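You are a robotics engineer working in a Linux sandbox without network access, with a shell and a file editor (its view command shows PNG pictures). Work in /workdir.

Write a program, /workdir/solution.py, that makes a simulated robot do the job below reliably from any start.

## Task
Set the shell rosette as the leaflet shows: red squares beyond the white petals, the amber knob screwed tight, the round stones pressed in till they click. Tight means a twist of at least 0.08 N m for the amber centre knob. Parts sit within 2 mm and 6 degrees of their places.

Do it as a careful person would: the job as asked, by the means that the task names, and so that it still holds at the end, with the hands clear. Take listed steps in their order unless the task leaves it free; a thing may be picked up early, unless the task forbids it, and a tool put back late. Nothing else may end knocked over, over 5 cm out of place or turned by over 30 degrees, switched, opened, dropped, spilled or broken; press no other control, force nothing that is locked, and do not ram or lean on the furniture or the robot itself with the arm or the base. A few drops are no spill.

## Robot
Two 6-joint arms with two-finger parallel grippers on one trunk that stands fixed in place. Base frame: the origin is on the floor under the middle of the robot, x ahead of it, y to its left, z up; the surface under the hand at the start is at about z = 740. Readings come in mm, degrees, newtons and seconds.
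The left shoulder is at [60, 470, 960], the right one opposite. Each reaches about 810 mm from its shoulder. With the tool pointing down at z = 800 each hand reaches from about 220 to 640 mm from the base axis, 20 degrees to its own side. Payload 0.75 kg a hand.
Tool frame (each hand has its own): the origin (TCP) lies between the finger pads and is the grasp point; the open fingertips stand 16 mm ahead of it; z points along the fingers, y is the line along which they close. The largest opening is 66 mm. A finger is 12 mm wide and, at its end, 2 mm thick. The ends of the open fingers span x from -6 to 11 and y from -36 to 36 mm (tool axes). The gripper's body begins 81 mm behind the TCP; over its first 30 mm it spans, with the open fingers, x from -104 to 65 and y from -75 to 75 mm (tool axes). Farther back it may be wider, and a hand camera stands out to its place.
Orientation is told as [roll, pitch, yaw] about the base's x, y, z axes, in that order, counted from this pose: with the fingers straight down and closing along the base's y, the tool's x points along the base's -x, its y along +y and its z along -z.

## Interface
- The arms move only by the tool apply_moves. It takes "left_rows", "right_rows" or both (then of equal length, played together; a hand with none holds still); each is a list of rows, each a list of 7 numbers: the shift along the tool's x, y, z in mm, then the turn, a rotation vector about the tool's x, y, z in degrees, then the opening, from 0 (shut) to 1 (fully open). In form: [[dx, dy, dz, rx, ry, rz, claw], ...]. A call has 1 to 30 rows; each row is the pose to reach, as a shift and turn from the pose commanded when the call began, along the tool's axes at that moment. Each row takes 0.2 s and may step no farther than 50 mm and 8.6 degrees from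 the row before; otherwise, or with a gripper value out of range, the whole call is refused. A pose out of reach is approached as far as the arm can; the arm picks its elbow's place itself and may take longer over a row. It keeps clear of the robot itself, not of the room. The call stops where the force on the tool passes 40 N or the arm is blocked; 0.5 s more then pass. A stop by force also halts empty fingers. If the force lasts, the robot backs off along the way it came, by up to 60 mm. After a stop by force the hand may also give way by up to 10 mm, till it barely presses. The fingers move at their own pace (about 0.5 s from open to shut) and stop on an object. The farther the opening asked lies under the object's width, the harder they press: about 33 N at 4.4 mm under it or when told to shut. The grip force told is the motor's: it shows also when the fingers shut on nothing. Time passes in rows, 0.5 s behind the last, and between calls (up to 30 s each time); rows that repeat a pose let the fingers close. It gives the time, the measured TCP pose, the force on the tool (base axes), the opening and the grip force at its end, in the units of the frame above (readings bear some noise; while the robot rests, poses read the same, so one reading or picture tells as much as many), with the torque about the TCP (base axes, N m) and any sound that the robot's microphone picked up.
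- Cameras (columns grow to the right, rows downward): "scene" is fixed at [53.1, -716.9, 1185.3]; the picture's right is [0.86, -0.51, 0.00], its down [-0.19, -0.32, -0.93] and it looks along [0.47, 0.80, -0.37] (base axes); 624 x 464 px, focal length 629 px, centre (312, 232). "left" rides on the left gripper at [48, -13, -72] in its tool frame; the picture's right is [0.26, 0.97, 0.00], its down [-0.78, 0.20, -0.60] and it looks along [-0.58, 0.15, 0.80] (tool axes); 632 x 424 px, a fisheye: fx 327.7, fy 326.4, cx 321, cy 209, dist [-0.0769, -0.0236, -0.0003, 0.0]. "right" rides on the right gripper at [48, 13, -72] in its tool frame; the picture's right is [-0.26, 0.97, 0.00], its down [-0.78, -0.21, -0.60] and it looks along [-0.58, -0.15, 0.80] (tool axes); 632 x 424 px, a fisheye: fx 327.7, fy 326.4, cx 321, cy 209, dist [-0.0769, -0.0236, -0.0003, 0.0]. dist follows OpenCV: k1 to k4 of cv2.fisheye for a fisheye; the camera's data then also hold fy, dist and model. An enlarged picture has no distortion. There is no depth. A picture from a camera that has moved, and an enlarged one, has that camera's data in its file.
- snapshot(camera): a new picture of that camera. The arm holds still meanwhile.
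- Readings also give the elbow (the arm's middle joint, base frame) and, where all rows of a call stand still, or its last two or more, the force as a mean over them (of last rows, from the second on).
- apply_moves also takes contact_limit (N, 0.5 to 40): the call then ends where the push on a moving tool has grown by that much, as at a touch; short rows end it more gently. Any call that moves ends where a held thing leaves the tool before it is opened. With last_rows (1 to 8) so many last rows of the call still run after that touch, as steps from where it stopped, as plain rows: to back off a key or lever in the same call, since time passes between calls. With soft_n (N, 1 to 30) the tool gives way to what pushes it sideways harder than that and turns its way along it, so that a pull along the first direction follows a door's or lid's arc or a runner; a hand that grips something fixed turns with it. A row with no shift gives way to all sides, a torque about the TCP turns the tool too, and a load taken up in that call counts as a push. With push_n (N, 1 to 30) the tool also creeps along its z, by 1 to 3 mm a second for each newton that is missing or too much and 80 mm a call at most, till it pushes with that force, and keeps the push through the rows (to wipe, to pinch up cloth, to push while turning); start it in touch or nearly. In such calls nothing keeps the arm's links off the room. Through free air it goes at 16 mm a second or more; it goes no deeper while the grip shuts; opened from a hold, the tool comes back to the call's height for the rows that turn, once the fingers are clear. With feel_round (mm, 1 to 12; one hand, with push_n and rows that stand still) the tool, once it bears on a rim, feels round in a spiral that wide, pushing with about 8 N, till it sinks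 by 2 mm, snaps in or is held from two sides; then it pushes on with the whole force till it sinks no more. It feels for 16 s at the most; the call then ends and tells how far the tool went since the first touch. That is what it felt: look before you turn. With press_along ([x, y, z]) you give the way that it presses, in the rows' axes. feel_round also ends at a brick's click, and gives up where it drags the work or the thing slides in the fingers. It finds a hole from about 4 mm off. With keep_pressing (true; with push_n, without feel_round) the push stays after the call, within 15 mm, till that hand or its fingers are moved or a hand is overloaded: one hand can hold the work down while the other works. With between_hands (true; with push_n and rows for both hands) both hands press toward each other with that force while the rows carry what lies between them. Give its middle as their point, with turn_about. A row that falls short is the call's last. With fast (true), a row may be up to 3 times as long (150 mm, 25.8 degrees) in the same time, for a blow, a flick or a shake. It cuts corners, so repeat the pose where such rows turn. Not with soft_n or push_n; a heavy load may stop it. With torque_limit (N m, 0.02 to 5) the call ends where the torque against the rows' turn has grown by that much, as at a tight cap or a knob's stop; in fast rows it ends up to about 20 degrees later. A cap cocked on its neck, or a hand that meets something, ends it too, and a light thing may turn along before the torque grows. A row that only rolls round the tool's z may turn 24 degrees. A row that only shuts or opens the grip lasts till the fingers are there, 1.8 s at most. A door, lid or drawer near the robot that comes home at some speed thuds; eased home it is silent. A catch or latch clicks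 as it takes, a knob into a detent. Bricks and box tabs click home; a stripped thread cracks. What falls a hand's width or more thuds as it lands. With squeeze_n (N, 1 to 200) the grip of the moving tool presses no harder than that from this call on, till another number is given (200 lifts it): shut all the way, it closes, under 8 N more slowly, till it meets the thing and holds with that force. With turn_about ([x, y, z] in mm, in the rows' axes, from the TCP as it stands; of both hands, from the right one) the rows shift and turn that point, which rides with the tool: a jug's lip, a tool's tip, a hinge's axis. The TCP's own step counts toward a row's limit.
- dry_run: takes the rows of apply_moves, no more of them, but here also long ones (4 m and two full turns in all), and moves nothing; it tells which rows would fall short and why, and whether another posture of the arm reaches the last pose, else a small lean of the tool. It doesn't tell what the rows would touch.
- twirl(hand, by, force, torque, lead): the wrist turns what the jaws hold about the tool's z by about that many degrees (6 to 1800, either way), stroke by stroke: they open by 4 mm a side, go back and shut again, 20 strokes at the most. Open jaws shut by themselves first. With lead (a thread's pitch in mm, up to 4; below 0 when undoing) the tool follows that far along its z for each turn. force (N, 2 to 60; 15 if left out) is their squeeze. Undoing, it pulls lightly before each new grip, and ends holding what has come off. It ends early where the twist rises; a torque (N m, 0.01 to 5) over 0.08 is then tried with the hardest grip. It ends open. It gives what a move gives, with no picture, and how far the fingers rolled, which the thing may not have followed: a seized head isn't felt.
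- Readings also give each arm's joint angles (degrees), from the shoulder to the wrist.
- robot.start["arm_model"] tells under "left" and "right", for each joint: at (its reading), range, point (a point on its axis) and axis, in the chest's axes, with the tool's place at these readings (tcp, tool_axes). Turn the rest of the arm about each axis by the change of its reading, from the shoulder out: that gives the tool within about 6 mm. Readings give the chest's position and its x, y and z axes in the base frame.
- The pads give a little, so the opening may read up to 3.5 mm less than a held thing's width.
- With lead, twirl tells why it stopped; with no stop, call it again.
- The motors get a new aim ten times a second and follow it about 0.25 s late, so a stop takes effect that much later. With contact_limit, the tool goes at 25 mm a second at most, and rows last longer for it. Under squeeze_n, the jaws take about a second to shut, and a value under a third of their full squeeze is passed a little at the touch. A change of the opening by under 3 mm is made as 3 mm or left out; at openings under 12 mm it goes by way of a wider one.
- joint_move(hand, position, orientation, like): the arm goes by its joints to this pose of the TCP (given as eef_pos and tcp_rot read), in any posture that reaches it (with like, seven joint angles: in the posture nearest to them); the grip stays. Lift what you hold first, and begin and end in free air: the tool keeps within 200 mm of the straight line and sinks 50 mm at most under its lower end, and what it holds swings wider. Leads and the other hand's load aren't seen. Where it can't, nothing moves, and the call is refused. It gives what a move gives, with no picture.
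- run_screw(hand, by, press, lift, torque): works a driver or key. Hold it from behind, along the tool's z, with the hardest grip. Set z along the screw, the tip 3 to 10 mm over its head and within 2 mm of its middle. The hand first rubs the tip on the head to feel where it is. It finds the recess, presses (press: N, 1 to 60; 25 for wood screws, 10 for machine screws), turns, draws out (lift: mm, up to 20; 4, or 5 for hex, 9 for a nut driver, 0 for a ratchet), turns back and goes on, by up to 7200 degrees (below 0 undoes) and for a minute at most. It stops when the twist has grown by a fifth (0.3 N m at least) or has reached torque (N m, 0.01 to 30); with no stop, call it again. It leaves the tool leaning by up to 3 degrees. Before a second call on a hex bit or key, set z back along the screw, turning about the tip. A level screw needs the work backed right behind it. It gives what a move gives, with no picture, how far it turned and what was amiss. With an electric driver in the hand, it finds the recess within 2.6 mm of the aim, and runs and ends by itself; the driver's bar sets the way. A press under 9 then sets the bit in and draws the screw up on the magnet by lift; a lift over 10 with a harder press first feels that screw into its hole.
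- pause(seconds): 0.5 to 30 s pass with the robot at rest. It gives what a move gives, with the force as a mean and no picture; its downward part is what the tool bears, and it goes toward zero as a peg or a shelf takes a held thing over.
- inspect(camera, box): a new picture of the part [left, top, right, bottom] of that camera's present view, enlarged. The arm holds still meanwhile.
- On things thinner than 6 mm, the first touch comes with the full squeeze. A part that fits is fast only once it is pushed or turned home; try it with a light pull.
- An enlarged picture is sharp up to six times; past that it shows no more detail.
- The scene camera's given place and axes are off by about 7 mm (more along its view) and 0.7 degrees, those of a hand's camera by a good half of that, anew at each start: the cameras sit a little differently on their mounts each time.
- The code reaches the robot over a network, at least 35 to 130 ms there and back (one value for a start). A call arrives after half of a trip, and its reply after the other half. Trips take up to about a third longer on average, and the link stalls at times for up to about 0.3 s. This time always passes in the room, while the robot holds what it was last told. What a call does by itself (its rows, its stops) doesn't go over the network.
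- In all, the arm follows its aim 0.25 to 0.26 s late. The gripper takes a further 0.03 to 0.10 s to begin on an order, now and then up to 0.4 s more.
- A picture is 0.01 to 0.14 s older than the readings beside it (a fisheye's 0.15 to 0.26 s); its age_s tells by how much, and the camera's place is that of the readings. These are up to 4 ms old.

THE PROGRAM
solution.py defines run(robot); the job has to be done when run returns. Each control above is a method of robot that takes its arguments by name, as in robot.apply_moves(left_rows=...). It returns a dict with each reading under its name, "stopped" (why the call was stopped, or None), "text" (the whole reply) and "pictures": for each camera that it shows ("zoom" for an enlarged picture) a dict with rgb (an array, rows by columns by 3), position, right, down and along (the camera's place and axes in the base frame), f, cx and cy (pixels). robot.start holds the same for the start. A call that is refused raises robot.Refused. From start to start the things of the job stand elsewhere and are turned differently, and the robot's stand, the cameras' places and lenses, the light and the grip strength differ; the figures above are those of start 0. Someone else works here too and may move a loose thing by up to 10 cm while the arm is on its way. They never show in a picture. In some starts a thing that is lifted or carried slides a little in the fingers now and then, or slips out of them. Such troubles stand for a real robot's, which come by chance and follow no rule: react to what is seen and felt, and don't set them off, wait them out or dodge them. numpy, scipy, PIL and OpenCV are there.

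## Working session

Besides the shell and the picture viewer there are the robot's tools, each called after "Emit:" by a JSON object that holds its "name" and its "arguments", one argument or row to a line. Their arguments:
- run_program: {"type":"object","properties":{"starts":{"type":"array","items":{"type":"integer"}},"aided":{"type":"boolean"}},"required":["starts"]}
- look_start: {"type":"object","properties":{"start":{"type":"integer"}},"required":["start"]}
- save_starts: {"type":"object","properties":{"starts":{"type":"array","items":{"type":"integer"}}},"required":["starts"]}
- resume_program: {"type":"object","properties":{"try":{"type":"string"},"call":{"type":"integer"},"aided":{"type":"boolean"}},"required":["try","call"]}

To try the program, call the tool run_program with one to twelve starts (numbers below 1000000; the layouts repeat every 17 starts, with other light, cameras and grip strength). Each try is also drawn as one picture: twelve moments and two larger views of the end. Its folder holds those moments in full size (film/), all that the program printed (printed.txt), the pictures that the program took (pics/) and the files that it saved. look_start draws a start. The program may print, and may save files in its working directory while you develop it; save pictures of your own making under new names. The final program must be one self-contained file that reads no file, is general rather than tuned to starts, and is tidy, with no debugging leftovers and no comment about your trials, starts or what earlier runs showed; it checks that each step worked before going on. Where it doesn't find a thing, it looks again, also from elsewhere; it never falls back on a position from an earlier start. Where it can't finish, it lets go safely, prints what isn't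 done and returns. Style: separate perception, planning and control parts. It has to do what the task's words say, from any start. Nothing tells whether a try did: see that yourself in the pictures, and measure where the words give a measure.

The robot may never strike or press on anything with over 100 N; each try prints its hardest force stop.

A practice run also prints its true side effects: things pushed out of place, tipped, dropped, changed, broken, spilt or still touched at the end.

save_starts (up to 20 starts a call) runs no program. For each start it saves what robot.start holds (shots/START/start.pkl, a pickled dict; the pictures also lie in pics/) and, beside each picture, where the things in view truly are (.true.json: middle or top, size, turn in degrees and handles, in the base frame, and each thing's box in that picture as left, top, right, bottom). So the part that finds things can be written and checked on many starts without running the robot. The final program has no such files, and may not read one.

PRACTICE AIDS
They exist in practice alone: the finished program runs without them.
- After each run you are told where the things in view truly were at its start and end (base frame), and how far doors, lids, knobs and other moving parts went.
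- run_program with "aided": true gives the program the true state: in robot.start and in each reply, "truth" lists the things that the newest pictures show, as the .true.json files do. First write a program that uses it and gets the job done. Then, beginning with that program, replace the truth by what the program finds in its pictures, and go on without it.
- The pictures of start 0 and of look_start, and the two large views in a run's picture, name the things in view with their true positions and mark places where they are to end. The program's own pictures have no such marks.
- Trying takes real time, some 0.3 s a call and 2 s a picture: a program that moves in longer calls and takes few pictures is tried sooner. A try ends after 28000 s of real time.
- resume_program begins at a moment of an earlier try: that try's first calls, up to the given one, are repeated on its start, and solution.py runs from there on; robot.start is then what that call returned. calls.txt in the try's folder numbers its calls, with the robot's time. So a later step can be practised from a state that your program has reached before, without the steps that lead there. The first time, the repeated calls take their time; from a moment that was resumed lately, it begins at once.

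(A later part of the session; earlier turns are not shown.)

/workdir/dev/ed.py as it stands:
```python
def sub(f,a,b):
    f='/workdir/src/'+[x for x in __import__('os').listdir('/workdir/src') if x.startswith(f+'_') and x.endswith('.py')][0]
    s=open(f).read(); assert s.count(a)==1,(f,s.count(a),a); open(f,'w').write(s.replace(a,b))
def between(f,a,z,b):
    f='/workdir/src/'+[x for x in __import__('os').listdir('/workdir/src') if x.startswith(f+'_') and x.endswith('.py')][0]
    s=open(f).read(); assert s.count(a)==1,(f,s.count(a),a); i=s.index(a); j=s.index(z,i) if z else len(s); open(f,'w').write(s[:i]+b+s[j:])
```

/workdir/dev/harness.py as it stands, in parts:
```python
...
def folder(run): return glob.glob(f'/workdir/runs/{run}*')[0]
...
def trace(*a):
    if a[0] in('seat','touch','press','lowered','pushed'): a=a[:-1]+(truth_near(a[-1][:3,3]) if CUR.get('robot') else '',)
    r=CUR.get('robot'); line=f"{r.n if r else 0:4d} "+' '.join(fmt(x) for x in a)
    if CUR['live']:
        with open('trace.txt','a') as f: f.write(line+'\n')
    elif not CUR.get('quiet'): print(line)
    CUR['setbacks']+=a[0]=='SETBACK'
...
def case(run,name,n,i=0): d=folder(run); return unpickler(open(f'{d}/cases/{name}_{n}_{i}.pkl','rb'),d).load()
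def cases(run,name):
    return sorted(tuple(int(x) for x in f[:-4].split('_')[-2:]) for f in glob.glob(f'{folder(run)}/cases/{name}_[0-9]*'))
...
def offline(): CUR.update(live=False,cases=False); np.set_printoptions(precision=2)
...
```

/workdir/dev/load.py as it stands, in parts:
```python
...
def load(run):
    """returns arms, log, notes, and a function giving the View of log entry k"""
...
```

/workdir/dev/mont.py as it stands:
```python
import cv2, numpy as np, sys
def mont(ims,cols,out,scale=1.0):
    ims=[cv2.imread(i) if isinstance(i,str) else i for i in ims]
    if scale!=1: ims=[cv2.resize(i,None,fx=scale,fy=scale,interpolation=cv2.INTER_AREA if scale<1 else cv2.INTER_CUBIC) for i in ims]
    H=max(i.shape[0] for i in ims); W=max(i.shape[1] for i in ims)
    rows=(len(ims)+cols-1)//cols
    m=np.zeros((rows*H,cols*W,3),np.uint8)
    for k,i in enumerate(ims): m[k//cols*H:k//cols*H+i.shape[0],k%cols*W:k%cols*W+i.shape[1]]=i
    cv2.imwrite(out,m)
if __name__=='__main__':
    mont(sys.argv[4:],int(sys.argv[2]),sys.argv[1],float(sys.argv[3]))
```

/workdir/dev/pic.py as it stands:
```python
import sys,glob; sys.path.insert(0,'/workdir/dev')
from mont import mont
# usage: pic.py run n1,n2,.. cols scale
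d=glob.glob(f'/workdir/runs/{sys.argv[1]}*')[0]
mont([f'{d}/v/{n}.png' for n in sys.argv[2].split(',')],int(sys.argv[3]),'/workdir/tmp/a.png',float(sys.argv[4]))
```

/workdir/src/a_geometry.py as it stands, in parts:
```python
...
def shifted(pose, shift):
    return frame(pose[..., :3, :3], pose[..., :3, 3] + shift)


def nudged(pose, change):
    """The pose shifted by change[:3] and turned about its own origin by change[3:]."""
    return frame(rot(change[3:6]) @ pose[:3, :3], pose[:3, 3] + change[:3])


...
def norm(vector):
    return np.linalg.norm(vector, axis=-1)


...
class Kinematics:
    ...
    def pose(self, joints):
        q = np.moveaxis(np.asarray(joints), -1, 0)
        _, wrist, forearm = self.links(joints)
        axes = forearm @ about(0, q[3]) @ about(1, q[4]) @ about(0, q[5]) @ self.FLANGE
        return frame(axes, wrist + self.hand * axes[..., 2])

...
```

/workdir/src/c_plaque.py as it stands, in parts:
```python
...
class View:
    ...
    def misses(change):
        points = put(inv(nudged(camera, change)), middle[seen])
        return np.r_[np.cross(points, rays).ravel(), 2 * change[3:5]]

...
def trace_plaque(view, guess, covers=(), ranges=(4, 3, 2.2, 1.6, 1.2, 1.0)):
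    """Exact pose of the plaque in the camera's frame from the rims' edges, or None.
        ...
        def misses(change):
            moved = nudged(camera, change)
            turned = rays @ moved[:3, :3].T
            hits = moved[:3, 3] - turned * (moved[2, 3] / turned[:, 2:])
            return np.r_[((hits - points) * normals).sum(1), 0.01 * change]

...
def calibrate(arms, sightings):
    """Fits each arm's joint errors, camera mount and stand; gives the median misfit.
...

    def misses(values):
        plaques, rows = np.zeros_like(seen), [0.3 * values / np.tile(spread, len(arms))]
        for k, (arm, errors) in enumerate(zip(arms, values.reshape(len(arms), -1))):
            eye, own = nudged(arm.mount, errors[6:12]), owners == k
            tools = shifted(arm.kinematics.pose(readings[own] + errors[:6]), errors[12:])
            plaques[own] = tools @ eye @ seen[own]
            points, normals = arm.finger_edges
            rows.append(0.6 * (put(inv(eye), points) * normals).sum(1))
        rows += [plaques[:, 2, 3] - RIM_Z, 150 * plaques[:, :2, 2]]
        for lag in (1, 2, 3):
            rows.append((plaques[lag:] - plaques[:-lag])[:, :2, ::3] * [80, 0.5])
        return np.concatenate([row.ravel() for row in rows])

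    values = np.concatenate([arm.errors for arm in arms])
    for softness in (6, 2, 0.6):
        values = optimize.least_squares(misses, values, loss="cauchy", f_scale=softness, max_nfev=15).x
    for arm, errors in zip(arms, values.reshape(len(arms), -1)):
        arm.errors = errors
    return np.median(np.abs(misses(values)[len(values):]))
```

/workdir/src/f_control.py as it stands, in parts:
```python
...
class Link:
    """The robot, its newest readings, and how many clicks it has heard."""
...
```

Emit:
{"name": "run_program", "arguments": {
  "starts": [0,8,12,14,3,4,6,9],
  "aided": true
}}

```text
start 0: the program ran to its end; ended at 2563 s after 1328 calls; force stops 0; side effects: none; picture: runs/026_start0/film.png
truly, at the start (base frame, mm): round plaque middle [480.0, 35.0, 764.0], turned -91.0 degrees; white shell petal middle [447.0, 304.0, 757.0], turned 28.0 degrees; red square stone middle [499.0, -203.0, 757.0], turned 156.0 degrees; pink shell petal middle [375.0, 183.0, 757.0], turned 178.0 degrees; blue square stone middle [390.0, -97.0, 757.0], turned -70.0 degrees; white shell petal middle [358.0, 278.0, 757.0], turned -176.0 degrees; red square stone middle [383.0, -266.0, 757.0], turned -121.0 degrees; pink shell petal middle [551.0, 190.0, 757.0], turned -59.0 degrees; blue square stone middle [553.0, -134.0, 757.0], turned -77.0 degrees; white shell petal middle [581.0, 249.0, 757.0], turned 47.0 degrees; red square stone middle [516.0, -313.0, 747.0], turned -7.0 degrees; pink shell petal middle [435.0, 211.0, 757.0], turned -24.0 degrees; blue square stone middle [462.0, -116.0, 757.0], turned 70.0 degrees; teal round stone middle [324.0, 237.0, 757.0], turned -94.0 degrees; teal round stone middle [321.0, 150.0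, 757.0], turned -91.0 degrees; teal round stone middle [289.0, 108.0, 757.0], turned 10.0 degrees
truly, at the end (base frame, mm): round plaque middle [478.0, 32.0, 764.0], turned -92.0 degrees; white shell petal middle [521.0, 30.0, 777.0], turned -2.0 degrees; red square stone middle [435.0, -38.0, 777.0], turned 103.0 degrees; pink shell petal middle [435.0, 34.0, 777.0], turned 178.0 degrees; blue square stone middle [517.0, -41.0, 777.0], turned -17.0 degrees; white shell petal middle [456.0, -4.0, 777.0], turned -122.0 degrees; red square stone middle [439.0, 104.0, 777.0], turned -17.0 degrees; pink shell petal middle [498.0, -6.0, 777.0], turned -62.0 degrees; blue square stone middle [521.0, 102.0, 777.0], turned -77.0 degrees; white shell petal middle [458.0, 69.0, 777.0], turned 118.0 degrees; red square stone middle [560.0, 29.0, 777.0], turned 43.0 degrees; pink shell petal middle [501.0, 68.0, 777.0], turned 59.0 degrees; blue square stone middle [397.0, 34.0, 777.0], turned 133.0 degrees; teal round stone middle [414.0, 72.0, 777.0], turned -104.0 degrees; teal round stone middle [481.0, 108.0, 777.0], turned -80.0 degrees; teal round stone middle [411.0, -4.0, 777.0], turned 14.0 degrees
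Setback: the white petal slipped from the fingers.
Setback: the white petal doesn't lie as it was seen.
Setback: the fingers didn't close as they should.
Setback: the white petal doesn't lie as it was seen.
Setback: the fingers didn't close as they should.
Setback: the arm was stopped on its way.
Setback: the plaque isn't where it was seen.
Setback: the fingers don't get down round their aim.
The rosette is set.
real 1934

start 8: the program ran to its end; ended at 2311 s after 1196 calls; force stops 1, the hardest at 40 N; side effects: none; picture: runs/026_start8/film.png
truly, at the start (base frame, mm): round plaque middle [526.0, 67.0, 764.0], turned -85.0 degrees; white shell petal middle [482.0, 367.0, 757.0], turned -73.0 degrees; red square stone middle [567.0, -198.0, 757.0], turned 70.0 degrees; pink shell petal middle [420.0, 238.0, 757.0], turned -5.0 degrees; blue square stone middle [419.0, -156.0, 757.0], turned 109.0 degrees; white shell petal middle [363.0, 296.0, 757.0], turned -172.0 degrees; red square stone middle [478.0, -170.0, 757.0], turned 8.0 degrees; pink shell petal middle [641.0, 250.0, 751.0], turned 97.0 degrees; blue square stone middle [610.0, -86.0, 757.0], turned 149.0 degrees; white shell petal middle [542.0, 409.0, 747.0], turned 0.0 degrees; red square stone middle [610.0, -200.0, 757.0], turned 133.0 degrees; pink shell petal middle [491.0, 267.0, 757.0], turned 6.0 degrees; blue square stone middle [523.0, -114.0, 757.0], turned -86.0 degrees; teal round stone middle [331.0, 240.0, 757.0], turned 78.0 degrees; teal round stone middle [322.0, 192.0, 757.0], turned -2.0 degrees; teal round stone middle [362.0, 108.0, 757.0], turned -85.0 degrees
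truly, at the end (base frame, mm): round plaque middle [526.0, 67.0, 764.0], turned -86.0 degrees; white shell petal middle [507.0, 29.0, 777.0], turned -116.0 degrees; red square stone middle [480.0, 134.0, 777.0], turned 79.0 degrees; pink shell petal middle [544.0, 105.0, 777.0], turned 64.0 degrees; blue square stone middle [571.0, -2.0, 777.0], turned 79.0 degrees; white shell petal middle [568.0, 69.0, 777.0], turned 3.0 degrees; red square stone middle [489.0, -7.0, 777.0], turned 19.0 degrees; pink shell petal middle [549.0, 31.0, 777.0], turned -56.0 degrees; blue square stone middle [562.0, 140.0, 777.0], turned 109.0 degrees; white shell petal middle [502.0, 102.0, 777.0], turned 124.0 degrees; red square stone middle [607.0, 72.0, 777.0], turned 139.0 degrees; pink shell petal middle [483.0, 64.0, 777.0], turned -177.0 degrees; blue square stone middle [444.0, 61.0, 777.0], turned -131.0 degrees; teal round stone middle [589.0, 109.0, 777.0], turned 71.0 degrees; teal round stone middle [457.0, 100.0, 777.0], turned 7.0 degrees; teal round stone middle [462.0, 25.0, 777.0], turned -137.0 degrees
Setback: the arm was stopped on its way.
Setback: the white petal doesn't lie as it was seen.
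Setback: the white petal isn't where it was seen.
Setback: the arm was stopped on its way.
Setback: the pink petal slipped from the fingers.
Setback: the plaque isn't where it was seen.
Setback: the plaque isn't where it was seen.
The rosette is set.
real 1808

start 12: the program ran to its end; ended at 1967 s after 1073 calls; force stops 0; side effects: none; picture: runs/026_start12/film.png
truly, at the start (base frame, mm): round plaque middle [580.0, -23.0, 764.0], turned -90.0 degrees; white shell petal middle [510.0, 286.0, 757.0], turned -62.0 degrees; red square stone middle [529.0, -249.0, 757.0], turned 49.0 degrees; pink shell petal middle [475.0, 159.0, 757.0], turned -135.0 degrees; blue square stone middle [490.0, -203.0, 757.0], turned -105.0 degrees; white shell petal middle [476.0, 225.0, 757.0], turned -20.0 degrees; red square stone middle [490.0, -268.0, 757.0], turned -98.0 degrees; pink shell petal middle [624.0, 170.0, 757.0], turned 82.0 degrees; blue square stone middle [660.0, -191.0, 757.0], turned 52.0 degrees; white shell petal middle [632.0, 284.0, 757.0], turned 64.0 degrees; red square stone middle [678.0, -275.0, 757.0], turned 155.0 degrees; pink shell petal middle [556.0, 209.0, 757.0], turned -50.0 degrees; blue square stone middle [587.0, -218.0, 757.0], turned -79.0 degrees; teal round stone middle [367.0, 189.0, 747.0], turned 174.0 degrees; teal round stone middle [390.0, 106.0, 757.0], turned 0.0 degrees; teal round stone middle [412.0, 52.0, 757.0], turned -64.0 degrees
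truly, at the end (base frame, mm): round plaque middle [580.0, -21.0, 764.0], turned -92.0 degrees; red square stone middle [536.0, -90.0, 777.0], turned 13.0 degrees; pink shell petal middle [602.0, 16.0, 777.0], turned 58.0 degrees; blue square stone middle [617.0, -93.0, 777.0], turned 163.0 degrees; white shell petal middle [557.0, -57.0, 777.0], turned -122.0 degrees; red square stone middle [541.0, 52.0, 777.0], turned -17.0 degrees; pink shell petal middle [537.0, -19.0, 777.0], turned 177.0 degrees; white shell petal middle [622.0, -22.0, 777.0], turned -2.0 degrees; red square stone middle [661.0, -24.0, 777.0], turned -137.0 degrees; pink shell petal middle [600.0, -58.0, 777.0], turned -62.0 degrees; blue square stone middle [498.0, -18.0, 777.0], turned -47.0 degrees; teal round stone middle [515.0, 20.0, 777.0], turned 117.0 degrees; teal round stone middle [647.0, 15.0, 777.0], turned -22.0 degrees; teal round stone middle [583.0, 55.0, 777.0], turned -50.0 degrees; teal round stone middle [512.0, -56.0, 777.0], turned -92.0 degrees; teal round stone middle [644.0, -61.0, 777.0], turned -120.0 degrees
Setback: the arm was stopped on its way.
The rosette is set.
real 1545

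start 14: the program ran to its end; ended at 2007 s after 1075 calls; force stops 0; side effects: none; picture: runs/026_start14/film.png
truly, at the start (base frame, mm): round plaque middle [530.0, 77.0, 764.0], turned -90.0 degrees; white shell petal middle [516.0, 356.0, 757.0], turned 76.0 degrees; red square stone middle [510.0, -168.0, 757.0], turned -84.0 degrees; pink shell petal middle [440.0, 257.0, 757.0], turned -10.0 degrees; blue square stone middle [403.0, -81.0, 757.0], turned 116.0 degrees; white shell petal middle [440.0, 332.0, 757.0], turned 10.0 degrees; red square stone middle [460.0, -198.0, 757.0], turned 117.0 degrees; pink shell petal middle [659.0, 247.0, 754.0], turned -38.0 degrees; blue square stone middle [623.0, -93.0, 757.0], turned -134.0 degrees; white shell petal middle [603.0, 309.0, 757.0], turned -39.0 degrees; red square stone middle [628.0, -255.0, 749.0], turned 37.0 degrees; pink shell petal middle [515.0, 257.0, 757.0], turned 175.0 degrees; blue square stone middle [561.0, -146.0, 757.0], turned 174.0 degrees; teal round stone middle [352.0, 272.0, 757.0], turned 26.0 degrees; teal round stone middle [351.0, 206.0, 757.0], turned 15.0 degrees; teal round stone middle [346.0, 148.0, 757.0], turned 24.0 degrees
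truly, at the end (base frame, mm): round plaque middle [531.0, 76.0, 764.0], turned -91.0 degrees; white shell petal middle [574.0, 75.0, 777.0], turned -1.0 degrees; red square stone middle [489.0, 5.0, 777.0], turned -76.0 degrees; pink shell petal middle [553.0, 112.0, 777.0], turned 60.0 degrees; blue square stone middle [571.0, 4.0, 777.0], turned 164.0 degrees; white shell petal middle [510.0, 113.0, 777.0], turned 120.0 degrees; red square stone middle [491.0, 147.0, 777.0], turned 164.0 degrees; pink shell petal middle [552.0, 38.0, 777.0], turned -61.0 degrees; blue square stone middle [573.0, 146.0, 777.0], turned -166.0 degrees; white shell petal middle [509.0, 39.0, 777.0], turned -121.0 degrees; red square stone middle [613.0, 74.0, 777.0], turned -46.0 degrees; pink shell petal middle [488.0, 76.0, 777.0], turned 179.0 degrees; blue square stone middle [449.0, 76.0, 777.0], turned -136.0 degrees; teal round stone middle [530.0, 0.0, 777.0], turned -59.0 degrees; teal round stone middle [465.0, 38.0, 777.0], turned 17.0 degrees; teal round stone middle [532.0, 152.0, 777.0], turned 48.0 degrees
Setback: the fingers don't get down round their aim.
Setback: the teal round stone doesn't go home.
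Setback: the fingers don't get down round their aim.
Setback: the fingers don't get down round their aim.
Setback: the plaque isn't where it was seen.
The rosette is set.
real 1526

start 3: the program ran to its end; ended at 234 s after 136 calls; force stops 0; side effects: none; picture: runs/026_start3/film.png
truly, at the start (base frame, mm): round plaque middle [556.0, 55.0, 764.0], turned 179.0 degrees; white shell petal middle [477.0, 358.0, 757.0], turned 13.0 degrees; red square stone middle [484.0, -204.0, 757.0], turned -130.0 degrees; pink shell petal middle [417.0, 272.0, 757.0], turned 171.0 degrees; blue square stone middle [404.0, -96.0, 757.0], turned 124.0 degrees; white shell petal middle [439.0, 312.0, 757.0], turned 9.0 degrees; red square stone middle [419.0, -246.0, 757.0], turned -125.0 degrees; pink shell petal middle [591.0, 277.0, 757.0], turned 96.0 degrees; blue square stone middle [600.0, -100.0, 757.0], turned -160.0 degrees; white shell petal middle [564.0, 370.0, 756.0], turned 112.0 degrees; red square stone middle [531.0, -245.0, 757.0], turned -14.0 degrees; pink shell petal middle [524.0, 262.0, 757.0], turned 168.0 degrees; blue square stone middle [451.0, -113.0, 757.0], turned 178.0 degrees; teal round stone middle [355.0, 168.0, 757.0], turned 179.0 degrees; teal round stone middle [332.0, 115.0, 757.0], turned 166.0 degrees; teal round stone middle [388.0, 95.0, 757.0], turned 133.0 degrees
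truly, at the end (base frame, mm): round plaque middle [509.0, 120.0, 764.0], turned 179.0 degrees; white shell petal middle [477.0, 358.0, 757.0], turned 13.0 degrees; red square stone middle [484.0, -204.0, 757.0], turned -130.0 degrees; pink shell petal middle [417.0, 272.0, 757.0], turned 171.0 degrees; blue square stone middle [404.0, -96.0, 757.0], turned 124.0 degrees; white shell petal middle [439.0, 313.0, 757.0], turned 9.0 degrees; red square stone middle [419.0, -246.0, 757.0], turned -125.0 degrees; pink shell petal middle [591.0, 277.0, 757.0], turned 96.0 degrees; blue square stone middle [600.0, -100.0, 757.0], turned -160.0 degrees; white shell petal middle [564.0, 370.0, 756.0], turned 112.0 degrees; red square stone middle [531.0, -245.0, 757.0], turned -13.0 degrees; pink shell petal middle [524.0, 262.0, 757.0], turned 168.0 degrees; blue square stone middle [451.0, -113.0, 757.0], turned 178.0 degrees; teal round stone middle [355.0, 168.0, 757.0], turned 179.0 degrees; teal round stone middle [332.0, 116.0, 757.0], turned 166.0 degrees; teal round stone middle [388.0, 95.0, 757.0], turned 133.0 degrees
Stopping the right hand's camera doesn't find the plaque
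Not done: 1 amber to set, 3 white to set, 3 pink to set, 6 teal to set, 3 red to set, 3 blue to set.
real 146

start 4: the program ran to its end; ended at 1734 s after 923 calls; force stops 0; side effects: none; picture: runs/026_start4/film.png
truly, at the start (base frame, mm): round plaque middle [483.0, 20.0, 764.0], turned -17.0 degrees; white shell petal middle [468.0, 342.0, 757.0], turned 103.0 degrees; red square stone middle [421.0, -242.0, 757.0], turned -74.0 degrees; pink shell petal middle [403.0, 218.0, 757.0], turned -12.0 degrees; blue square stone middle [368.0, -164.0, 757.0], turned 39.0 degrees; white shell petal middle [406.0, 293.0, 757.0], turned 8.0 degrees; red square stone middle [348.0, -202.0, 757.0], turned 118.0 degrees; pink shell petal middle [575.0, 248.0, 757.0], turned 94.0 degrees; blue square stone middle [489.0, -159.0, 757.0], turned 177.0 degrees; white shell petal middle [555.0, 317.0, 757.0], turned -132.0 degrees; red square stone middle [559.0, -258.0, 757.0], turned -31.0 degrees; pink shell petal middle [471.0, 196.0, 757.0], turned 176.0 degrees; blue square stone middle [427.0, -153.0, 757.0], turned 55.0 degrees; teal round stone middle [330.0, 245.0, 757.0], turned -6.0 degrees; teal round stone middle [304.0, 170.0, 757.0], turned -119.0 degrees; teal round stone middle [315.0, 113.0, 757.0], turned -51.0 degrees
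truly, at the end (base frame, mm): round plaque middle [488.0, 22.0, 764.0], turned -11.0 degrees; white shell petal middle [480.0, -20.0, 777.0], turned -101.0 degrees; red square stone middle [426.0, 75.0, 777.0], turned 4.0 degrees; pink shell petal middle [496.0, 64.0, 777.0], turned 80.0 degrees; blue square stone middle [550.0, -32.0, 777.0], turned 4.0 degrees; white shell petal middle [456.0, 49.0, 777.0], turned 140.0 degrees; red square stone middle [473.0, -59.0, 777.0], turned 124.0 degrees; pink shell petal middle [521.0, -6.0, 777.0], turned -40.0 degrees; blue square stone middle [411.0, -5.0, 777.0], turned -116.0 degrees; white shell petal middle [528.0, 36.0, 777.0], turned 19.0 degrees; red square stone middle [565.0, 49.0, 777.0], turned -26.0 degrees; pink shell petal middle [448.0, 8.0, 777.0], turned -161.0 degrees; blue square stone middle [503.0, 103.0, 777.0], turned -56.0 degrees; teal round stone middle [538.0, 80.0, 777.0], turned 12.0 degrees; teal round stone middle [439.0, -36.0, 777.0], turned -106.0 degrees; teal round stone middle [463.0, 94.0, 777.0], turned -13.0 degrees
Setback: the teal round stone can't be set as it is held.
The rosette is set.
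real 1328

start 6: the program ran to its end; ended at 1368 s after 739 calls; force stops 0; side effects: none; picture: runs/026_start6/film.png
truly, at the start (base frame, mm): round plaque middle [480.0, 127.0, 764.0], turned -90.0 degrees; white shell petal middle [465.0, 382.0, 757.0], turned 5.0 degrees; red square stone middle [494.0, -122.0, 757.0], turned -157.0 degrees; pink shell petal middle [390.0, 307.0, 757.0], turned -10.0 degrees; blue square stone middle [390.0, -53.0, 757.0], turned -105.0 degrees; white shell petal middle [386.0, 413.0, 757.0], turned 152.0 degrees; red square stone middle [439.0, -197.0, 747.0], turned -4.0 degrees; pink shell petal middle [576.0, 311.0, 757.0], turned -104.0 degrees; blue square stone middle [513.0, -75.0, 757.0], turned -36.0 degrees; white shell petal middle [586.0, 364.0, 757.0], turned -3.0 degrees; red square stone middle [521.0, -169.0, 757.0], turned -44.0 degrees; pink shell petal middle [465.0, 307.0, 757.0], turned 175.0 degrees; blue square stone middle [467.0, -74.0, 757.0], turned 53.0 degrees; teal round stone middle [336.0, 296.0, 757.0], turned 73.0 degrees; teal round stone middle [282.0, 256.0, 757.0], turned -113.0 degrees; teal round stone middle [263.0, 166.0, 750.0], turned -90.0 degrees
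truly, at the end (base frame, mm): round plaque middle [464.0, 129.0, 764.0], turned -87.0 degrees; white shell petal middle [445.0, 90.0, 777.0], turned -118.0 degrees; red square stone middle [494.0, -122.0, 757.0], turned -157.0 degrees; pink shell petal middle [483.0, 167.0, 777.0], turned 64.0 degrees; blue square stone middle [390.0, -53.0, 757.0], turned -105.0 degrees; white shell petal middle [440.0, 165.0, 780.0], turned 132.0 degrees; red square stone middle [439.0, -197.0, 747.0], turned -4.0 degrees; pink shell petal middle [421.0, 127.0, 777.0], turned -177.0 degrees; blue square stone middle [513.0, -75.0, 757.0], turned -36.0 degrees; white shell petal middle [507.0, 131.0, 777.0], turned 4.0 degrees; red square stone middle [521.0, -169.0, 757.0], turned -44.0 degrees; pink shell petal middle [488.0, 93.0, 777.0], turned -56.0 degrees; blue square stone middle [467.0, -74.0, 757.0], turned 53.0 degrees; teal round stone middle [407.0, 279.0, 757.0], turned 59.0 degrees; teal round stone middle [304.0, 122.0, 757.0], turned -127.0 degrees; teal round stone middle [301.0, 176.0, 760.0], turned -28.0 degrees
Setback: the pink petal isn't where it was seen.
Setback: the teal round stone doesn't go home.
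Setback: the teal round stone doesn't go home.
Setback: the teal round stone doesn't go home.
Setback: the teal round stone doesn't sit in its setting.
Setback: the teal round stone sits badly in the fingers.
Setback: the teal round stone can't be set as it is held.
Setback: the plaque isn't where it was seen.
Setback: the teal round stone can't be set as it is held.
enough
real 1002

start 9: the program ran to its end; ended at 2208 s after 1126 calls; force stops 0; side effects: none; picture: runs/026_start9/film.png
truly, at the start (base frame, mm): round plaque middle [487.0, 22.0, 764.0], turned -89.0 degrees; white shell petal middle [414.0, 357.0, 747.0], turned 15.0 degrees; red square stone middle [507.0, -184.0, 757.0], turned 124.0 degrees; pink shell petal middle [395.0, 200.0, 757.0], turned -9.0 degrees; blue square stone middle [365.0, -114.0, 757.0], turned 50.0 degrees; white shell petal middle [357.0, 260.0, 757.0], turned 31.0 degrees; red square stone middle [387.0, -167.0, 757.0], turned 172.0 degrees; pink shell petal middle [545.0, 202.0, 757.0], turned -1.0 degrees; blue square stone middle [567.0, -124.0, 757.0], turned 35.0 degrees; white shell petal middle [578.0, 269.0, 757.0], turned 124.0 degrees; red square stone middle [571.0, -260.0, 757.0], turned 164.0 degrees; pink shell petal middle [468.0, 183.0, 757.0], turned 142.0 degrees; blue square stone middle [504.0, -137.0, 757.0], turned 127.0 degrees; teal round stone middle [287.0, 172.0, 757.0], turned 143.0 degrees; teal round stone middle [320.0, 98.0, 757.0], turned 83.0 degrees; teal round stone middle [277.0, 35.0, 752.0], turned 31.0 degrees
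truly, at the end (base frame, mm): round plaque middle [489.0, 20.0, 764.0], turned -94.0 degrees; white shell petal middle [531.0, 17.0, 777.0], turned -4.0 degrees; red square stone middle [452.0, 93.0, 777.0], turned 161.0 degrees; pink shell petal middle [512.0, 56.0, 777.0], turned 56.0 degrees; blue square stone middle [534.0, 89.0, 777.0], turned 101.0 degrees; white shell petal middle [469.0, 58.0, 777.0], turned 117.0 degrees; red square stone middle [443.0, -48.0, 777.0], turned 101.0 degrees; pink shell petal middle [508.0, -18.0, 777.0], turned -64.0 degrees; blue square stone middle [525.0, -53.0, 777.0], turned 71.0 degrees; white shell petal middle [465.0, -15.0, 777.0], turned -123.0 degrees; red square stone middle [570.0, 15.0, 777.0], turned -139.0 degrees; pink shell petal middle [446.0, 23.0, 777.0], turned 177.0 degrees; blue square stone middle [407.0, 25.0, 777.0], turned 131.0 degrees; teal round stone middle [421.0, -14.0, 777.0], turned 131.0 degrees; teal round stone middle [493.0, 96.0, 777.0], turned 56.0 degrees; teal round stone middle [552.0, -22.0, 777.0], turned 59.0 degrees
Setback: the pink petal slipped from the fingers.
Setback: the teal round stone doesn't lie as it was seen.
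Setback: the plaque isn't where it was seen.
Setback: the plaque isn't where it was seen.
Setback: the plaque isn't where it was seen.
Setback: the blue square doesn't lie as it was seen.
The rosette is set.
real 1680
```

```bash
cd /workdir; cat runs/026_start3/trace.txt; python3 - <<'E'
import pickle
log=pickle.load(open('runs/026_start3/log.pkl','rb'))[0]
last=None
for n,(name,kw,r) in log.items():
    T=[t for t in r.get('truth') or [] if 'plaque' in t['name']]
    c=T[0]['centre'] if T else None
    if name=='inspect': print(n,kw['camera'][0],kw['box'],c if c!=last else '',end=' | '); last=c or last
E
```

```text
  44 calibrated left 10 10 0.06 [-36.0 -0.2 0.0 -1.2 1.9 0.8 4.1 4.0 -7.2 -0.1 -0.4 0.2 0.0 0.0 -1.8]
8 l [104, 0, 528, 424] [556.0, 55.0, 764.0] | 9 l [187, 0, 444, 257]  | 13 l [104, 0, 528, 424]  | 14 l [144, 0, 448, 304]  | 16 l [192, 0, 472, 280]  | 18 l [195, 0, 476, 281]  | 21 l [157, 0, 447, 290]  | 24 l [157, 0, 446, 290]  | 26 l [159, 0, 456, 297]  | 29 l [164, 0, 471, 307]  | 31 l [166, 0, 448, 282]  | 35 l [134, 0, 498, 364] [509.0, 120.0, 764.0] | 36 l [104, 0, 528, 424]  | 37 l [96, 0, 455, 358]  | 38 l [127, 52, 470, 394]  | 40 l [258, 126, 367, 235]  | 42 l [213, 84, 408, 278]  | 44 l [175, 48, 441, 315]  | 46 l [104, 0, 528, 424]  | 50 r [104, 0, 528, 424]  | 51 r [179, 45, 430, 296]  | 52 r [158, 166, 350, 358]  | 55 r [104, 0, 528, 424]  | 56 r [167, 0, 406, 240]  | 57 r [277, 0, 531, 254]  | 59 r [104, 0, 528, 424]  | 60 r [203, 0, 465, 261]  | 61 r [222, 47, 474, 299]  | 63 r [104, 0, 528, 424]  | 64 r [197, 19, 434, 256]  | 65 r [141, 103, 371, 333]  | 67 r [104, 0, 528, 424]  | 68 r [173, 0, 419, 246]  | 69 r [102, 0, 328, 226]  | 71 r [104, 0, 528, 424]  | 72 r [182, 0, 459, 277]  | 73 r [321, 0, 562, 241]  | 75 r [104, 0, 528, 424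]  | 76 r [212, 0, 451, 239]  | 77 r [342, 0, 550, 208]  | 81 r [104, 0, 528, 424]  | 82 r [251, 23, 498, 269]  | 83 r [286, 0, 521, 235]  | 85 r [104, 0, 528, 424]  | 86 r [227, 11, 488, 272]  | 87 r [227, 11, 488, 272]  | 89 r [104, 0, 528, 424]  | 90 r [180, 0, 414, 233]  | 91 r [145, 181, 382, 418]  | 93 r [104, 0, 528, 424]  | 94 r [154, 0, 398, 244]  | 95 r [291, 57, 512, 278]  | 98 r [104, 0, 528, 424]  | 99 r [155, 0, 423, 268]  | 100 r [191, 0, 443, 251]  | 102 r [104, 0, 528, 424]  | 103 r [208, 0, 447, 239]  | 104 r [319, 0, 562, 243]  | 106 r [104, 0, 528, 424]  | 107 r [195, 0, 431, 235]  | 108 r [70, 6, 324, 261]  | 110 r [104, 0, 528, 424]  | 111 r [127, 0, 418, 291]  | 112 r [95, 0, 387, 292]  | 114 r [104, 0, 528, 424]  | 115 r [194, 0, 452, 258]  | 116 r [231, 0, 465, 234]  | 119 r [104, 0, 528, 424]  | 120 r [225, 0, 490, 265]  | 121 r [322, 0, 562, 240]  | 123 r [104, 0, 528, 424]  | 124 r [229, 17, 464, 252]  | 125 r [263, 0, 513, 250]  | 127 r [104, 0, 528, 424]  | 128 r [240, 5, 481, 246]  | 129 r [301, 0, 562, 261]  | 131 r [104, 0, 528, 424]  | 132 r [182, 14, 431, 263]  | 133 r [322, 7, 546, 231]  | 
```

```bash
cd /workdir/dev; cat > /tmp/e.py <<'E'
from ed import *
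between('c','    def misses(values):\n        plaques, rows','    values = np.concatenate([arm.errors','''    def misses(values, softness):
        plaques, rows = np.zeros_like(seen), []
        for k, (arm, errors) in enumerate(zip(arms, values.reshape(len(arms), -1))):
            eye, own = nudged(arm.mount, errors[6:12]), owners == k
            tools = shifted(arm.kinematics.pose(readings[own] + errors[:6]), errors[12:])
            plaques[own] = tools @ eye @ seen[own]
            points, normals = arm.finger_edges
            rows.append(0.6 * (put(inv(eye), points) * normals).sum(1, keepdims=True))
        rows += [plaques[:, 2, 3:] - RIM_Z, 150 * plaques[:, :2, 2]]
        for lag in (1, 2, 3):
            rows.append(((plaques[lag:] - plaques[:-lag])[:, :2, ::3] * [80, 0.5]).reshape(-1, 4))
        sizes = [norm(row)[:, None] / softness + 1e-9 for row in rows]
        softened = [(row * np.sqrt(np.log1p(size ** 2)) / size).ravel() for row, size in zip(rows, sizes)]
        return np.concatenate([0.3 * values / np.tile(spread, len(arms)), *softened])

''')
between('c','    for softness in (6, 2, 0.6):','',  '''    for softness in (6, 2, 0.7):
        fit = optimize.least_squares(misses, values, args=(softness,), max_nfev=15)
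        values = fit.x
    for arm, errors in zip(arms, values.reshape(len(arms), -1)):
        arm.errors = errors
    return np.median(np.abs(fit.fun[len(values):]))
''')
E
PYTHONPATH=. python3 /tmp/e.py; cd ..
cat > dev/t9.py <<'E'
from harness import *
globals().update({k:v for k,v in M.items() if not k.startswith('__')})
offline()
for run in sys.argv[1:]:
    s=int(run.split('start')[1])
    class R: start=pickle.load(open(f'shots/{s}/start.pkl','rb'))
    link=Link(R); arms=[Arm(link,n) for n in('left','right')]
    log=pickle.load(open(folder(run)+'/log.pkl','rb'))[0]
    lines=[l for l in open(folder(run)+'/trace.txt') if 'calibrated' in l]; end=int(lines[-1].split()[0]); S=[]
    for n,i in cases(run,'trace_plaque'):
        if n>end: break
        a,k=case(run,'trace_plaque',n,i); local=trace_plaque(*a,**k)
        if local is not None:
            S.append((arms[log[n][1]['camera']=='right'],a[0].read,local)); m=calibrate(arms,S)
    print(*lines,sep='',end=''); np.set_printoptions(precision=1)
    for a in arms: print('    new',len(S),round(m,2),a.errors)
E
python3 dev/t9.py 026_start3 026_start12 026_start0 026_start14
```

```text
  44 calibrated left 10 10 0.06 [-36.0 -0.2 0.0 -1.2 1.9 0.8 4.1 4.0 -7.2 -0.1 -0.4 0.2 0.0 0.0 -1.8]
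    new 10 0.15 [ 0.   0.  -0.1 -1.1  1.9  0.7  3.6  2.6 -6.6 -0.2 -0.4 -0.   0.   0.   0.3]
    new 10 0.15 [0. 0. 0. 0. 0. 0. 0. 0. 0. 0. 0. 0. 0. 0. 0.]
  41 calibrated left 10 10 0.09 [0.2 0.1 -0.3 -1.2 -0.7 -0.0 0.5 2.0 4.8 -0.0 -1.0 -0.4 0.0 0.0 0.5]
  83 calibrated right 10 10 0.07 [-1.3 -0.1 0.0 2.4 0.8 -0.2 1.2 1.9 10.4 0.3 0.1 -0.2 0.0 -0.7 0.1]
    new 20 0.05 [-0.1  0.  -0.2 -1.3 -0.7 -0.7 -1.3  1.8  3.1 -0.1 -0.6 -0.  -0.   1.4  0.1]
    new 20 0.05 [-1.2 -0.2  0.   2.4  0.9 -0.4  0.9  1.8  9.4  0.3  0.1 -0.   0.  -1.4 -1.1]
  40 calibrated left 10 10 0.09 [-0.2 0.2 0.3 0.6 0.3 0.4 0.2 -4.2 -3.4 -0.1 0.4 -0.0 0.0 0.0 3.3]
  80 calibrated right 10 10 0.07 [2.2 0.2 -0.2 -5.7 -0.4 1.6 -8.6 -3.6 10.6 -0.1 -0.2 0.0 -0.1 1.7 -0.9]
    new 20 0.07 [ 0.1  0.   0.3  0.6  0.3  0.5  2.  -3.5 -3.   0.   0.1  0.1  0.1 -1.8  1.1]
    new 20 0.07 [ 2.2  0.3 -0.2 -5.7 -0.4  1.7 -8.5 -3.  10.1 -0.  -0.2  0.1 -0.1  1.8 -0.9]
  40 calibrated left 10 10 0.07 [0.0 -0.2 0.4 -0.5 0.5 1.7 0.5 2.6 0.5 -0.2 -0.2 -0.4 0.0 0.0 0.3]
  88 calibrated right 10 10 0.06 [0.1 0.7 -0.9 -1.0 2.4 0.5 -0.3 5.1 0.6 -0.2 0.1 0.5 -0.0 0.1 0.7]
    new 20 0.06 [ 0.1 -0.1  0.3 -0.4  0.6  1.2 -0.5  2.1  0.1 -0.3 -0.1  0.   0.   0.2  0.2]
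    new 20 0.06 [ 0.1  0.7 -0.9 -1.   2.4  1.   0.1  4.3  0.1 -0.3  0.  -0.  -0.  -0.2  0. ]
```

```bash
cd /workdir; grep -v "settled\|stroke\|stock" runs/026_start6/trace.txt | awk '$1>330' | cut -c1-170 | head -150
```

```text
 333 shut 20.50 22.40 [-1.3 0.3 -1.5]
 336 in hand [0.7 0.1 0.3 0.0 -0.4 -0.2] 0.61
 336 plaque [1.2 -1.4 -0.3 -0.5 0.3 -0.1]
 340 lowered [-0.6 0.1 3.2] 10.10 TRUE z 780 tilt 4
 341 pushed [-0.6 0.2 3.0] 9.30 TRUE z 780 tilt 4
 343 ==== press left 0.00
 345 plaque [-0.1 0.3 0.0 -0.5 0.4 0.0]
 345 seat white [0.7 -0.6 1.8 -1.2 -0.2 -0.8] 0.77 TRUE z 779 tilt 5
 351 touch [0.3 -0.0 -0.7] 4.80 TRUE z 777 tilt 0
 352 press 5 [0.4 0.1 -0.7] 11.40 TRUE z 777 tilt 0
 353 ==== pink [473.1 303.1 757.7] 0 3
 355 measure: no patch
 357 measure: no patch
 357 SETBACK the pink petal isn't where it was seen
 359 found plaque [-0.5 0.3 0.0 0.0 0.0 0.0]
 359 ==== pink [402.1 303.8 757.7] 0 3
 361 measure pink 1 0.87 0.35 [399.9 302.4 750.2] [0.0 -0.0 1.0] 0.01
 361 plan left True tilt 0.01 0.00
 363 pick refit [-0.1 1.0 -0.1 -0.0 0.0 -0.1] 0.91
 367 shut 20.50 22.40 [-0.5 -0.4 -1.4]
 370 in hand [0.4 -0.2 0.2 0.0 -0.4 0.1] 0.77
 370 plaque [-1.8 0.6 -0.5 -0.5 -0.0 -0.0]
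 375 lowered [0.8 -0.3 1.6] 6.40 TRUE z 778 tilt 2
 377 ==== press left 0.00
 379 plaque [-0.9 0.4 -0.1 -0.5 -0.0 0.7]
 379 seat pink [-0.6 -0.0 0.8 -0.1 -0.8 -2.8] 0.64 TRUE z 777 tilt 0
 383 touch [-0.6 0.3 -0.8] 2.60 TRUE z 777 tilt 0
 384 press 5 [-0.6 0.3 -1.0] 12.90 TRUE z 777 tilt 0
 385 ==== pink [586.3 302.7 757.7] 0 2
 387 measure pink 1 0.89 0.48 [584.0 303.9 749.7] [0.0 -0.0 1.0] 0.02
 387 plan left True tilt 0.02 0.00
 389 pick refit [-0.3 -0.8 -0.2 -0.0 -0.0 -0.2] 0.93
 397 shut 20.50 22.40 [1.1 0.5 2.9]
 400 in hand [-1.2 -0.1 -0.1 0.0 1.2 -0.1] 0.91
 400 plaque [1.4 -0.3 0.1 -0.6 0.1 -0.1]
 404 lowered [-0.3 -0.1 2.2] 8.50 TRUE z 779 tilt 6
 406 ==== press left 0.00
 408 plaque [0.0 0.0 0.2 -0.6 0.1 0.0]
 408 seat pink [0.8 0.4 1.7 -0.3 -1.0 -0.9] 0.67 TRUE z 779 tilt 5
 412 touch [-0.6 -1.2 -0.3] 5.50 TRUE z 777 tilt 0
 413 press 5 [-0.5 -1.1 -0.4] 10.40 TRUE z 777 tilt 0
 416 ==== pink [534.7 350.8 757.7] 0 1
 418 measure pink 1 0.90 0.41 [535.9 348.7 750.1] [0.0 0.0 1.0] 0.01
 418 plan left True tilt 10.01 10.00
 420 pick refit [0.4 0.9 -0.4 -0.0 0.0 0.3] 0.91
 424 shut 20.50 22.40 [-0.9 -0.7 -1.4]
 428 in hand [1.1 0.1 0.6 0.0 0.4 -0.2] 0.50
 428 plaque [-1.4 -0.7 0.1 -0.2 -0.1 0.1]
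 432 lowered [1.6 1.6 1.6] 4.60 TRUE z 778 tilt 2
 434 ==== press left 5.00
 436 plaque [0.2 -0.0 -0.0 -0.3 -0.1 -0.0]
 436 seat pink [0.1 0.4 1.5 -0.9 -0.4 0.1] 0.32 TRUE z 777 tilt 0
 443 touch [0.7 0.8 0.1] 4.80 TRUE z 777 tilt 0
 444 press 5 [0.7 0.9 -0.1] 12.30 TRUE z 777 tilt 0
 445 ==== teal [335.3 133.2 757.7] 0 6
 447 measure teal 1 0.69 0.02 [331.6 133.2 749.6] [0.0 0.0 1.0] 0.01
 450 measure teal 2 0.73 0.28 [333.6 132.3 750.3] [0.0 -0.0 1.0] 0.00
 450 plan left True tilt 0.00 0.00
 452 pick refit [0.3 0.4 0.1 -0.0 0.0 -0.3] 0.91
 455 shut 19.10 20.90 [-0.1 -0.6 0.1]
 458 in hand [1.2 -0.2 -0.8 -0.0 0.2 -0.0] 0.95
 458 plaque [1.5 1.2 0.1 -0.6 0.2 -0.1]
 463 lowered [0.1 -0.1 4.4] 9.20 
 464 pushed [-0.0 0.0 4.3] 9.40 
 466 in hand [-0.7 0.0 0.4 0.0 -0.9 0.0] 0.91
 466 plaque [0.2 -0.1 0.3 -0.6 0.2 0.0]
 471 lowered [0.7 0.5 3.9] 8.50 
 472 pushed [0.5 0.7 3.8] 7.90 
 474 ==== press left 0.00
 476 plaque [-0.2 -0.1 -0.0 -0.6 0.2 0.0]
 476 seat teal [-0.9 -0.8 0.3 0.4 -0.3 -0.1] 0.31 
 480 touch [1.9 -0.1 4.3] 7.50 
 481 press 10 [2.9 0.3 3.5] 13.20 
 482 press 16 [5.6 2.2 2.0] 16.30 
 491 touch [0.7 -0.4 4.7] 10.10 
 492 press 10 [0.7 -0.3 4.5] 16.80 
 493 press 16 [0.8 -0.3 4.4] 23.70 
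 494 press 22 [0.7 -0.2 4.4] 27.50 
 498 touch [1.1 -0.8 4.1] 8.50 
 499 press 10 [1.1 -0.7 4.0] 16.10 
 500 press 16 [1.2 -0.6 3.9] 23.70 
 501 press 22 [1.2 -0.6 3.9] 27.80 
 503 SETBACK the teal round stone doesn't go home
 505 found plaque [-0.6 -0.3 0.0 0.0 0.0 -0.2]
 505 ==== press left 0.00
 507 plaque [0.6 0.9 0.1 -0.6 0.2 0.2]
 507 seat teal [-0.8 -0.8 0.3 0.3 -0.3 -0.1] 0.44 
 511 touch [1.3 -0.8 4.3] 8.40 
 512 press 10 [1.4 -0.7 4.2] 17.90 
 513 press 16 [1.4 -0.6 4.2] 23.60 
 514 press 24 [1.5 -0.5 4.0] 31.30 
 519 touch [0.9 -2.1 3.2] 6.30 
 520 press 10 [1.3 -1.8 2.8] 16.40 
 521 press 16 [2.0 -1.7 2.3] 20.40 
 522 press 24 [3.0 -1.4 2.1] 28.70 
 524 SETBACK the teal round stone doesn't go home
 526 found plaque [-0.1 -1.3 0.0 0.0 0.0 -0.2]
 526 ==== press left 0.00
 528 plaque [-0.1 1.1 0.0 -0.6 0.2 0.2]
 528 seat teal [-0.8 -0.6 0.5 0.3 -0.2 0.1] 0.44 
 532 touch [1.1 -0.5 3.9] 10.00 
 533 press 10 [1.1 -0.4 3.6] 16.90 
 534 press 16 [1.3 -0.4 3.6] 23.70 
 535 press 26 [1.4 -0.2 3.6] 33.40 
 541 touch [2.0 -0.7 3.3] 6.30 
 542 press 10 [2.8 -0.7 2.6] 17.30 
 543 press 16 [4.4 0.2 2.1] 19.90 
 544 press 26 [7.7 2.6 0.8] 28.10 
 546 SETBACK the teal round stone doesn't go home
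 548 found plaque [0.2 -0.9 0.0 0.0 0.0 -0.0]
 548 ==== press left 0.00
 550 plaque [-0.2 1.0 -0.0 -0.6 0.2 0.0]
 550 seat teal [0.2 -3.3 0.8 2.8 -0.2 -0.0] 0.30 
 550 SETBACK the teal round stone doesn't sit in its setting
 552 found plaque [-0.4 -0.6 0.0 0.0 0.0 -0.2]
 552 ==== teal [272.2 163.7 757.7] 0 6
 554 measure teal 1 0.84 0.74 [278.4 161.6 750.5] [1.0 -0.0 0.0] 0.00
 554 plan left False tilt 10.00 10.00
 556 pick refit [-0.8 1.1 0.6 0.0 0.0 0.6] 0.95
 559 shut 19.10 20.90 [0.3 -0.1 0.2]
 562 in hand [-0.1 -0.1 0.4 0.0 -0.2 -0.0] 0.93
 564 down [-2.2 1.6 -0.2]
 566 ==== teal [291.8 253.9 757.7] 0 6
 568 measure teal 1 0.91 0.45 [289.4 252.7 750.1] [0.0 0.0 1.0] 0.00
 568 plan left True tilt 0.00 0.00
 571 pick refit [1.5 0.3 0.4 -0.0 0.0 0.2] 0.91
 574 shut 19.10 20.90 [-0.3 1.2 -1.2]
 577 in hand [1.5 -0.2 -0.3 -0.0 -0.3 0.0] 0.63
 577 plaque [0.6 0.5 0.1 -0.6 0.2 0.2]
 582 !! snap 
 585 lowered [5.5 -2.4 13.4] 17.00 TRUE z 792 tilt 16
 586 pushed [5.3 -1.8 13.4] 10.20 TRUE z 792 tilt 16
 588 in hand [1.7 0.2 -1.8 -0.0 1.4 -0.0] 0.38
 588 plaque [-0.1 0.5 -0.1 -0.6 0.3 0.2]
 596 lowered [4.5 -3.3 15.4] 20.90 TRUE z 792 tilt 14
 597 pushed [4.3 -2.9 15.3] 10.30 TRUE z 792 tilt 15
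 599 in hand [1.0 -0.1 -1.7 -0.0 0.8 -0.0] 0.33
 599 SETBACK the teal round stone sits badly in the fingers
 602 found plaque [-0.0 -1.0 0.0 0.0 0.0 0.1]
 604 in hand [-0.7 0.1 1.2 -0.0 2.8 -0.0] 0.53
 607 down [-1.0 -1.7 2.3]
 611 found plaque [0.6 0.5 0.0 0.0 0.0 -0.0]
 611 ==== teal [345.9 293.9 757.7] 0 6
 613 measure teal 1 0.89 0.52 [344.6 291.3 749.8] [0.0 0.0 1.0] 0.01
 613 plan left True tilt 0.01 0.00
 615 pick refit [0.8 1.7 0.0 -0.0 0.0 0.1] 0.93
 618 shut 19.20 20.90 [-0.4 0.1 -1.3]
 621 in hand [3.0 -0.4 -2.9 -0.0 1.5 -0.0] 0.41
 621 plaque [-0.8 0.3 0.1 -0.6 0.3 -0.1]
 621 SETBACK the teal round stone can't be set as it is held
```

```bash
cd /workdir; python3 dev/pic.py 026_start6 447,450,452,458,476,507,550,577 4 0.42
```

```text
(no output)
```

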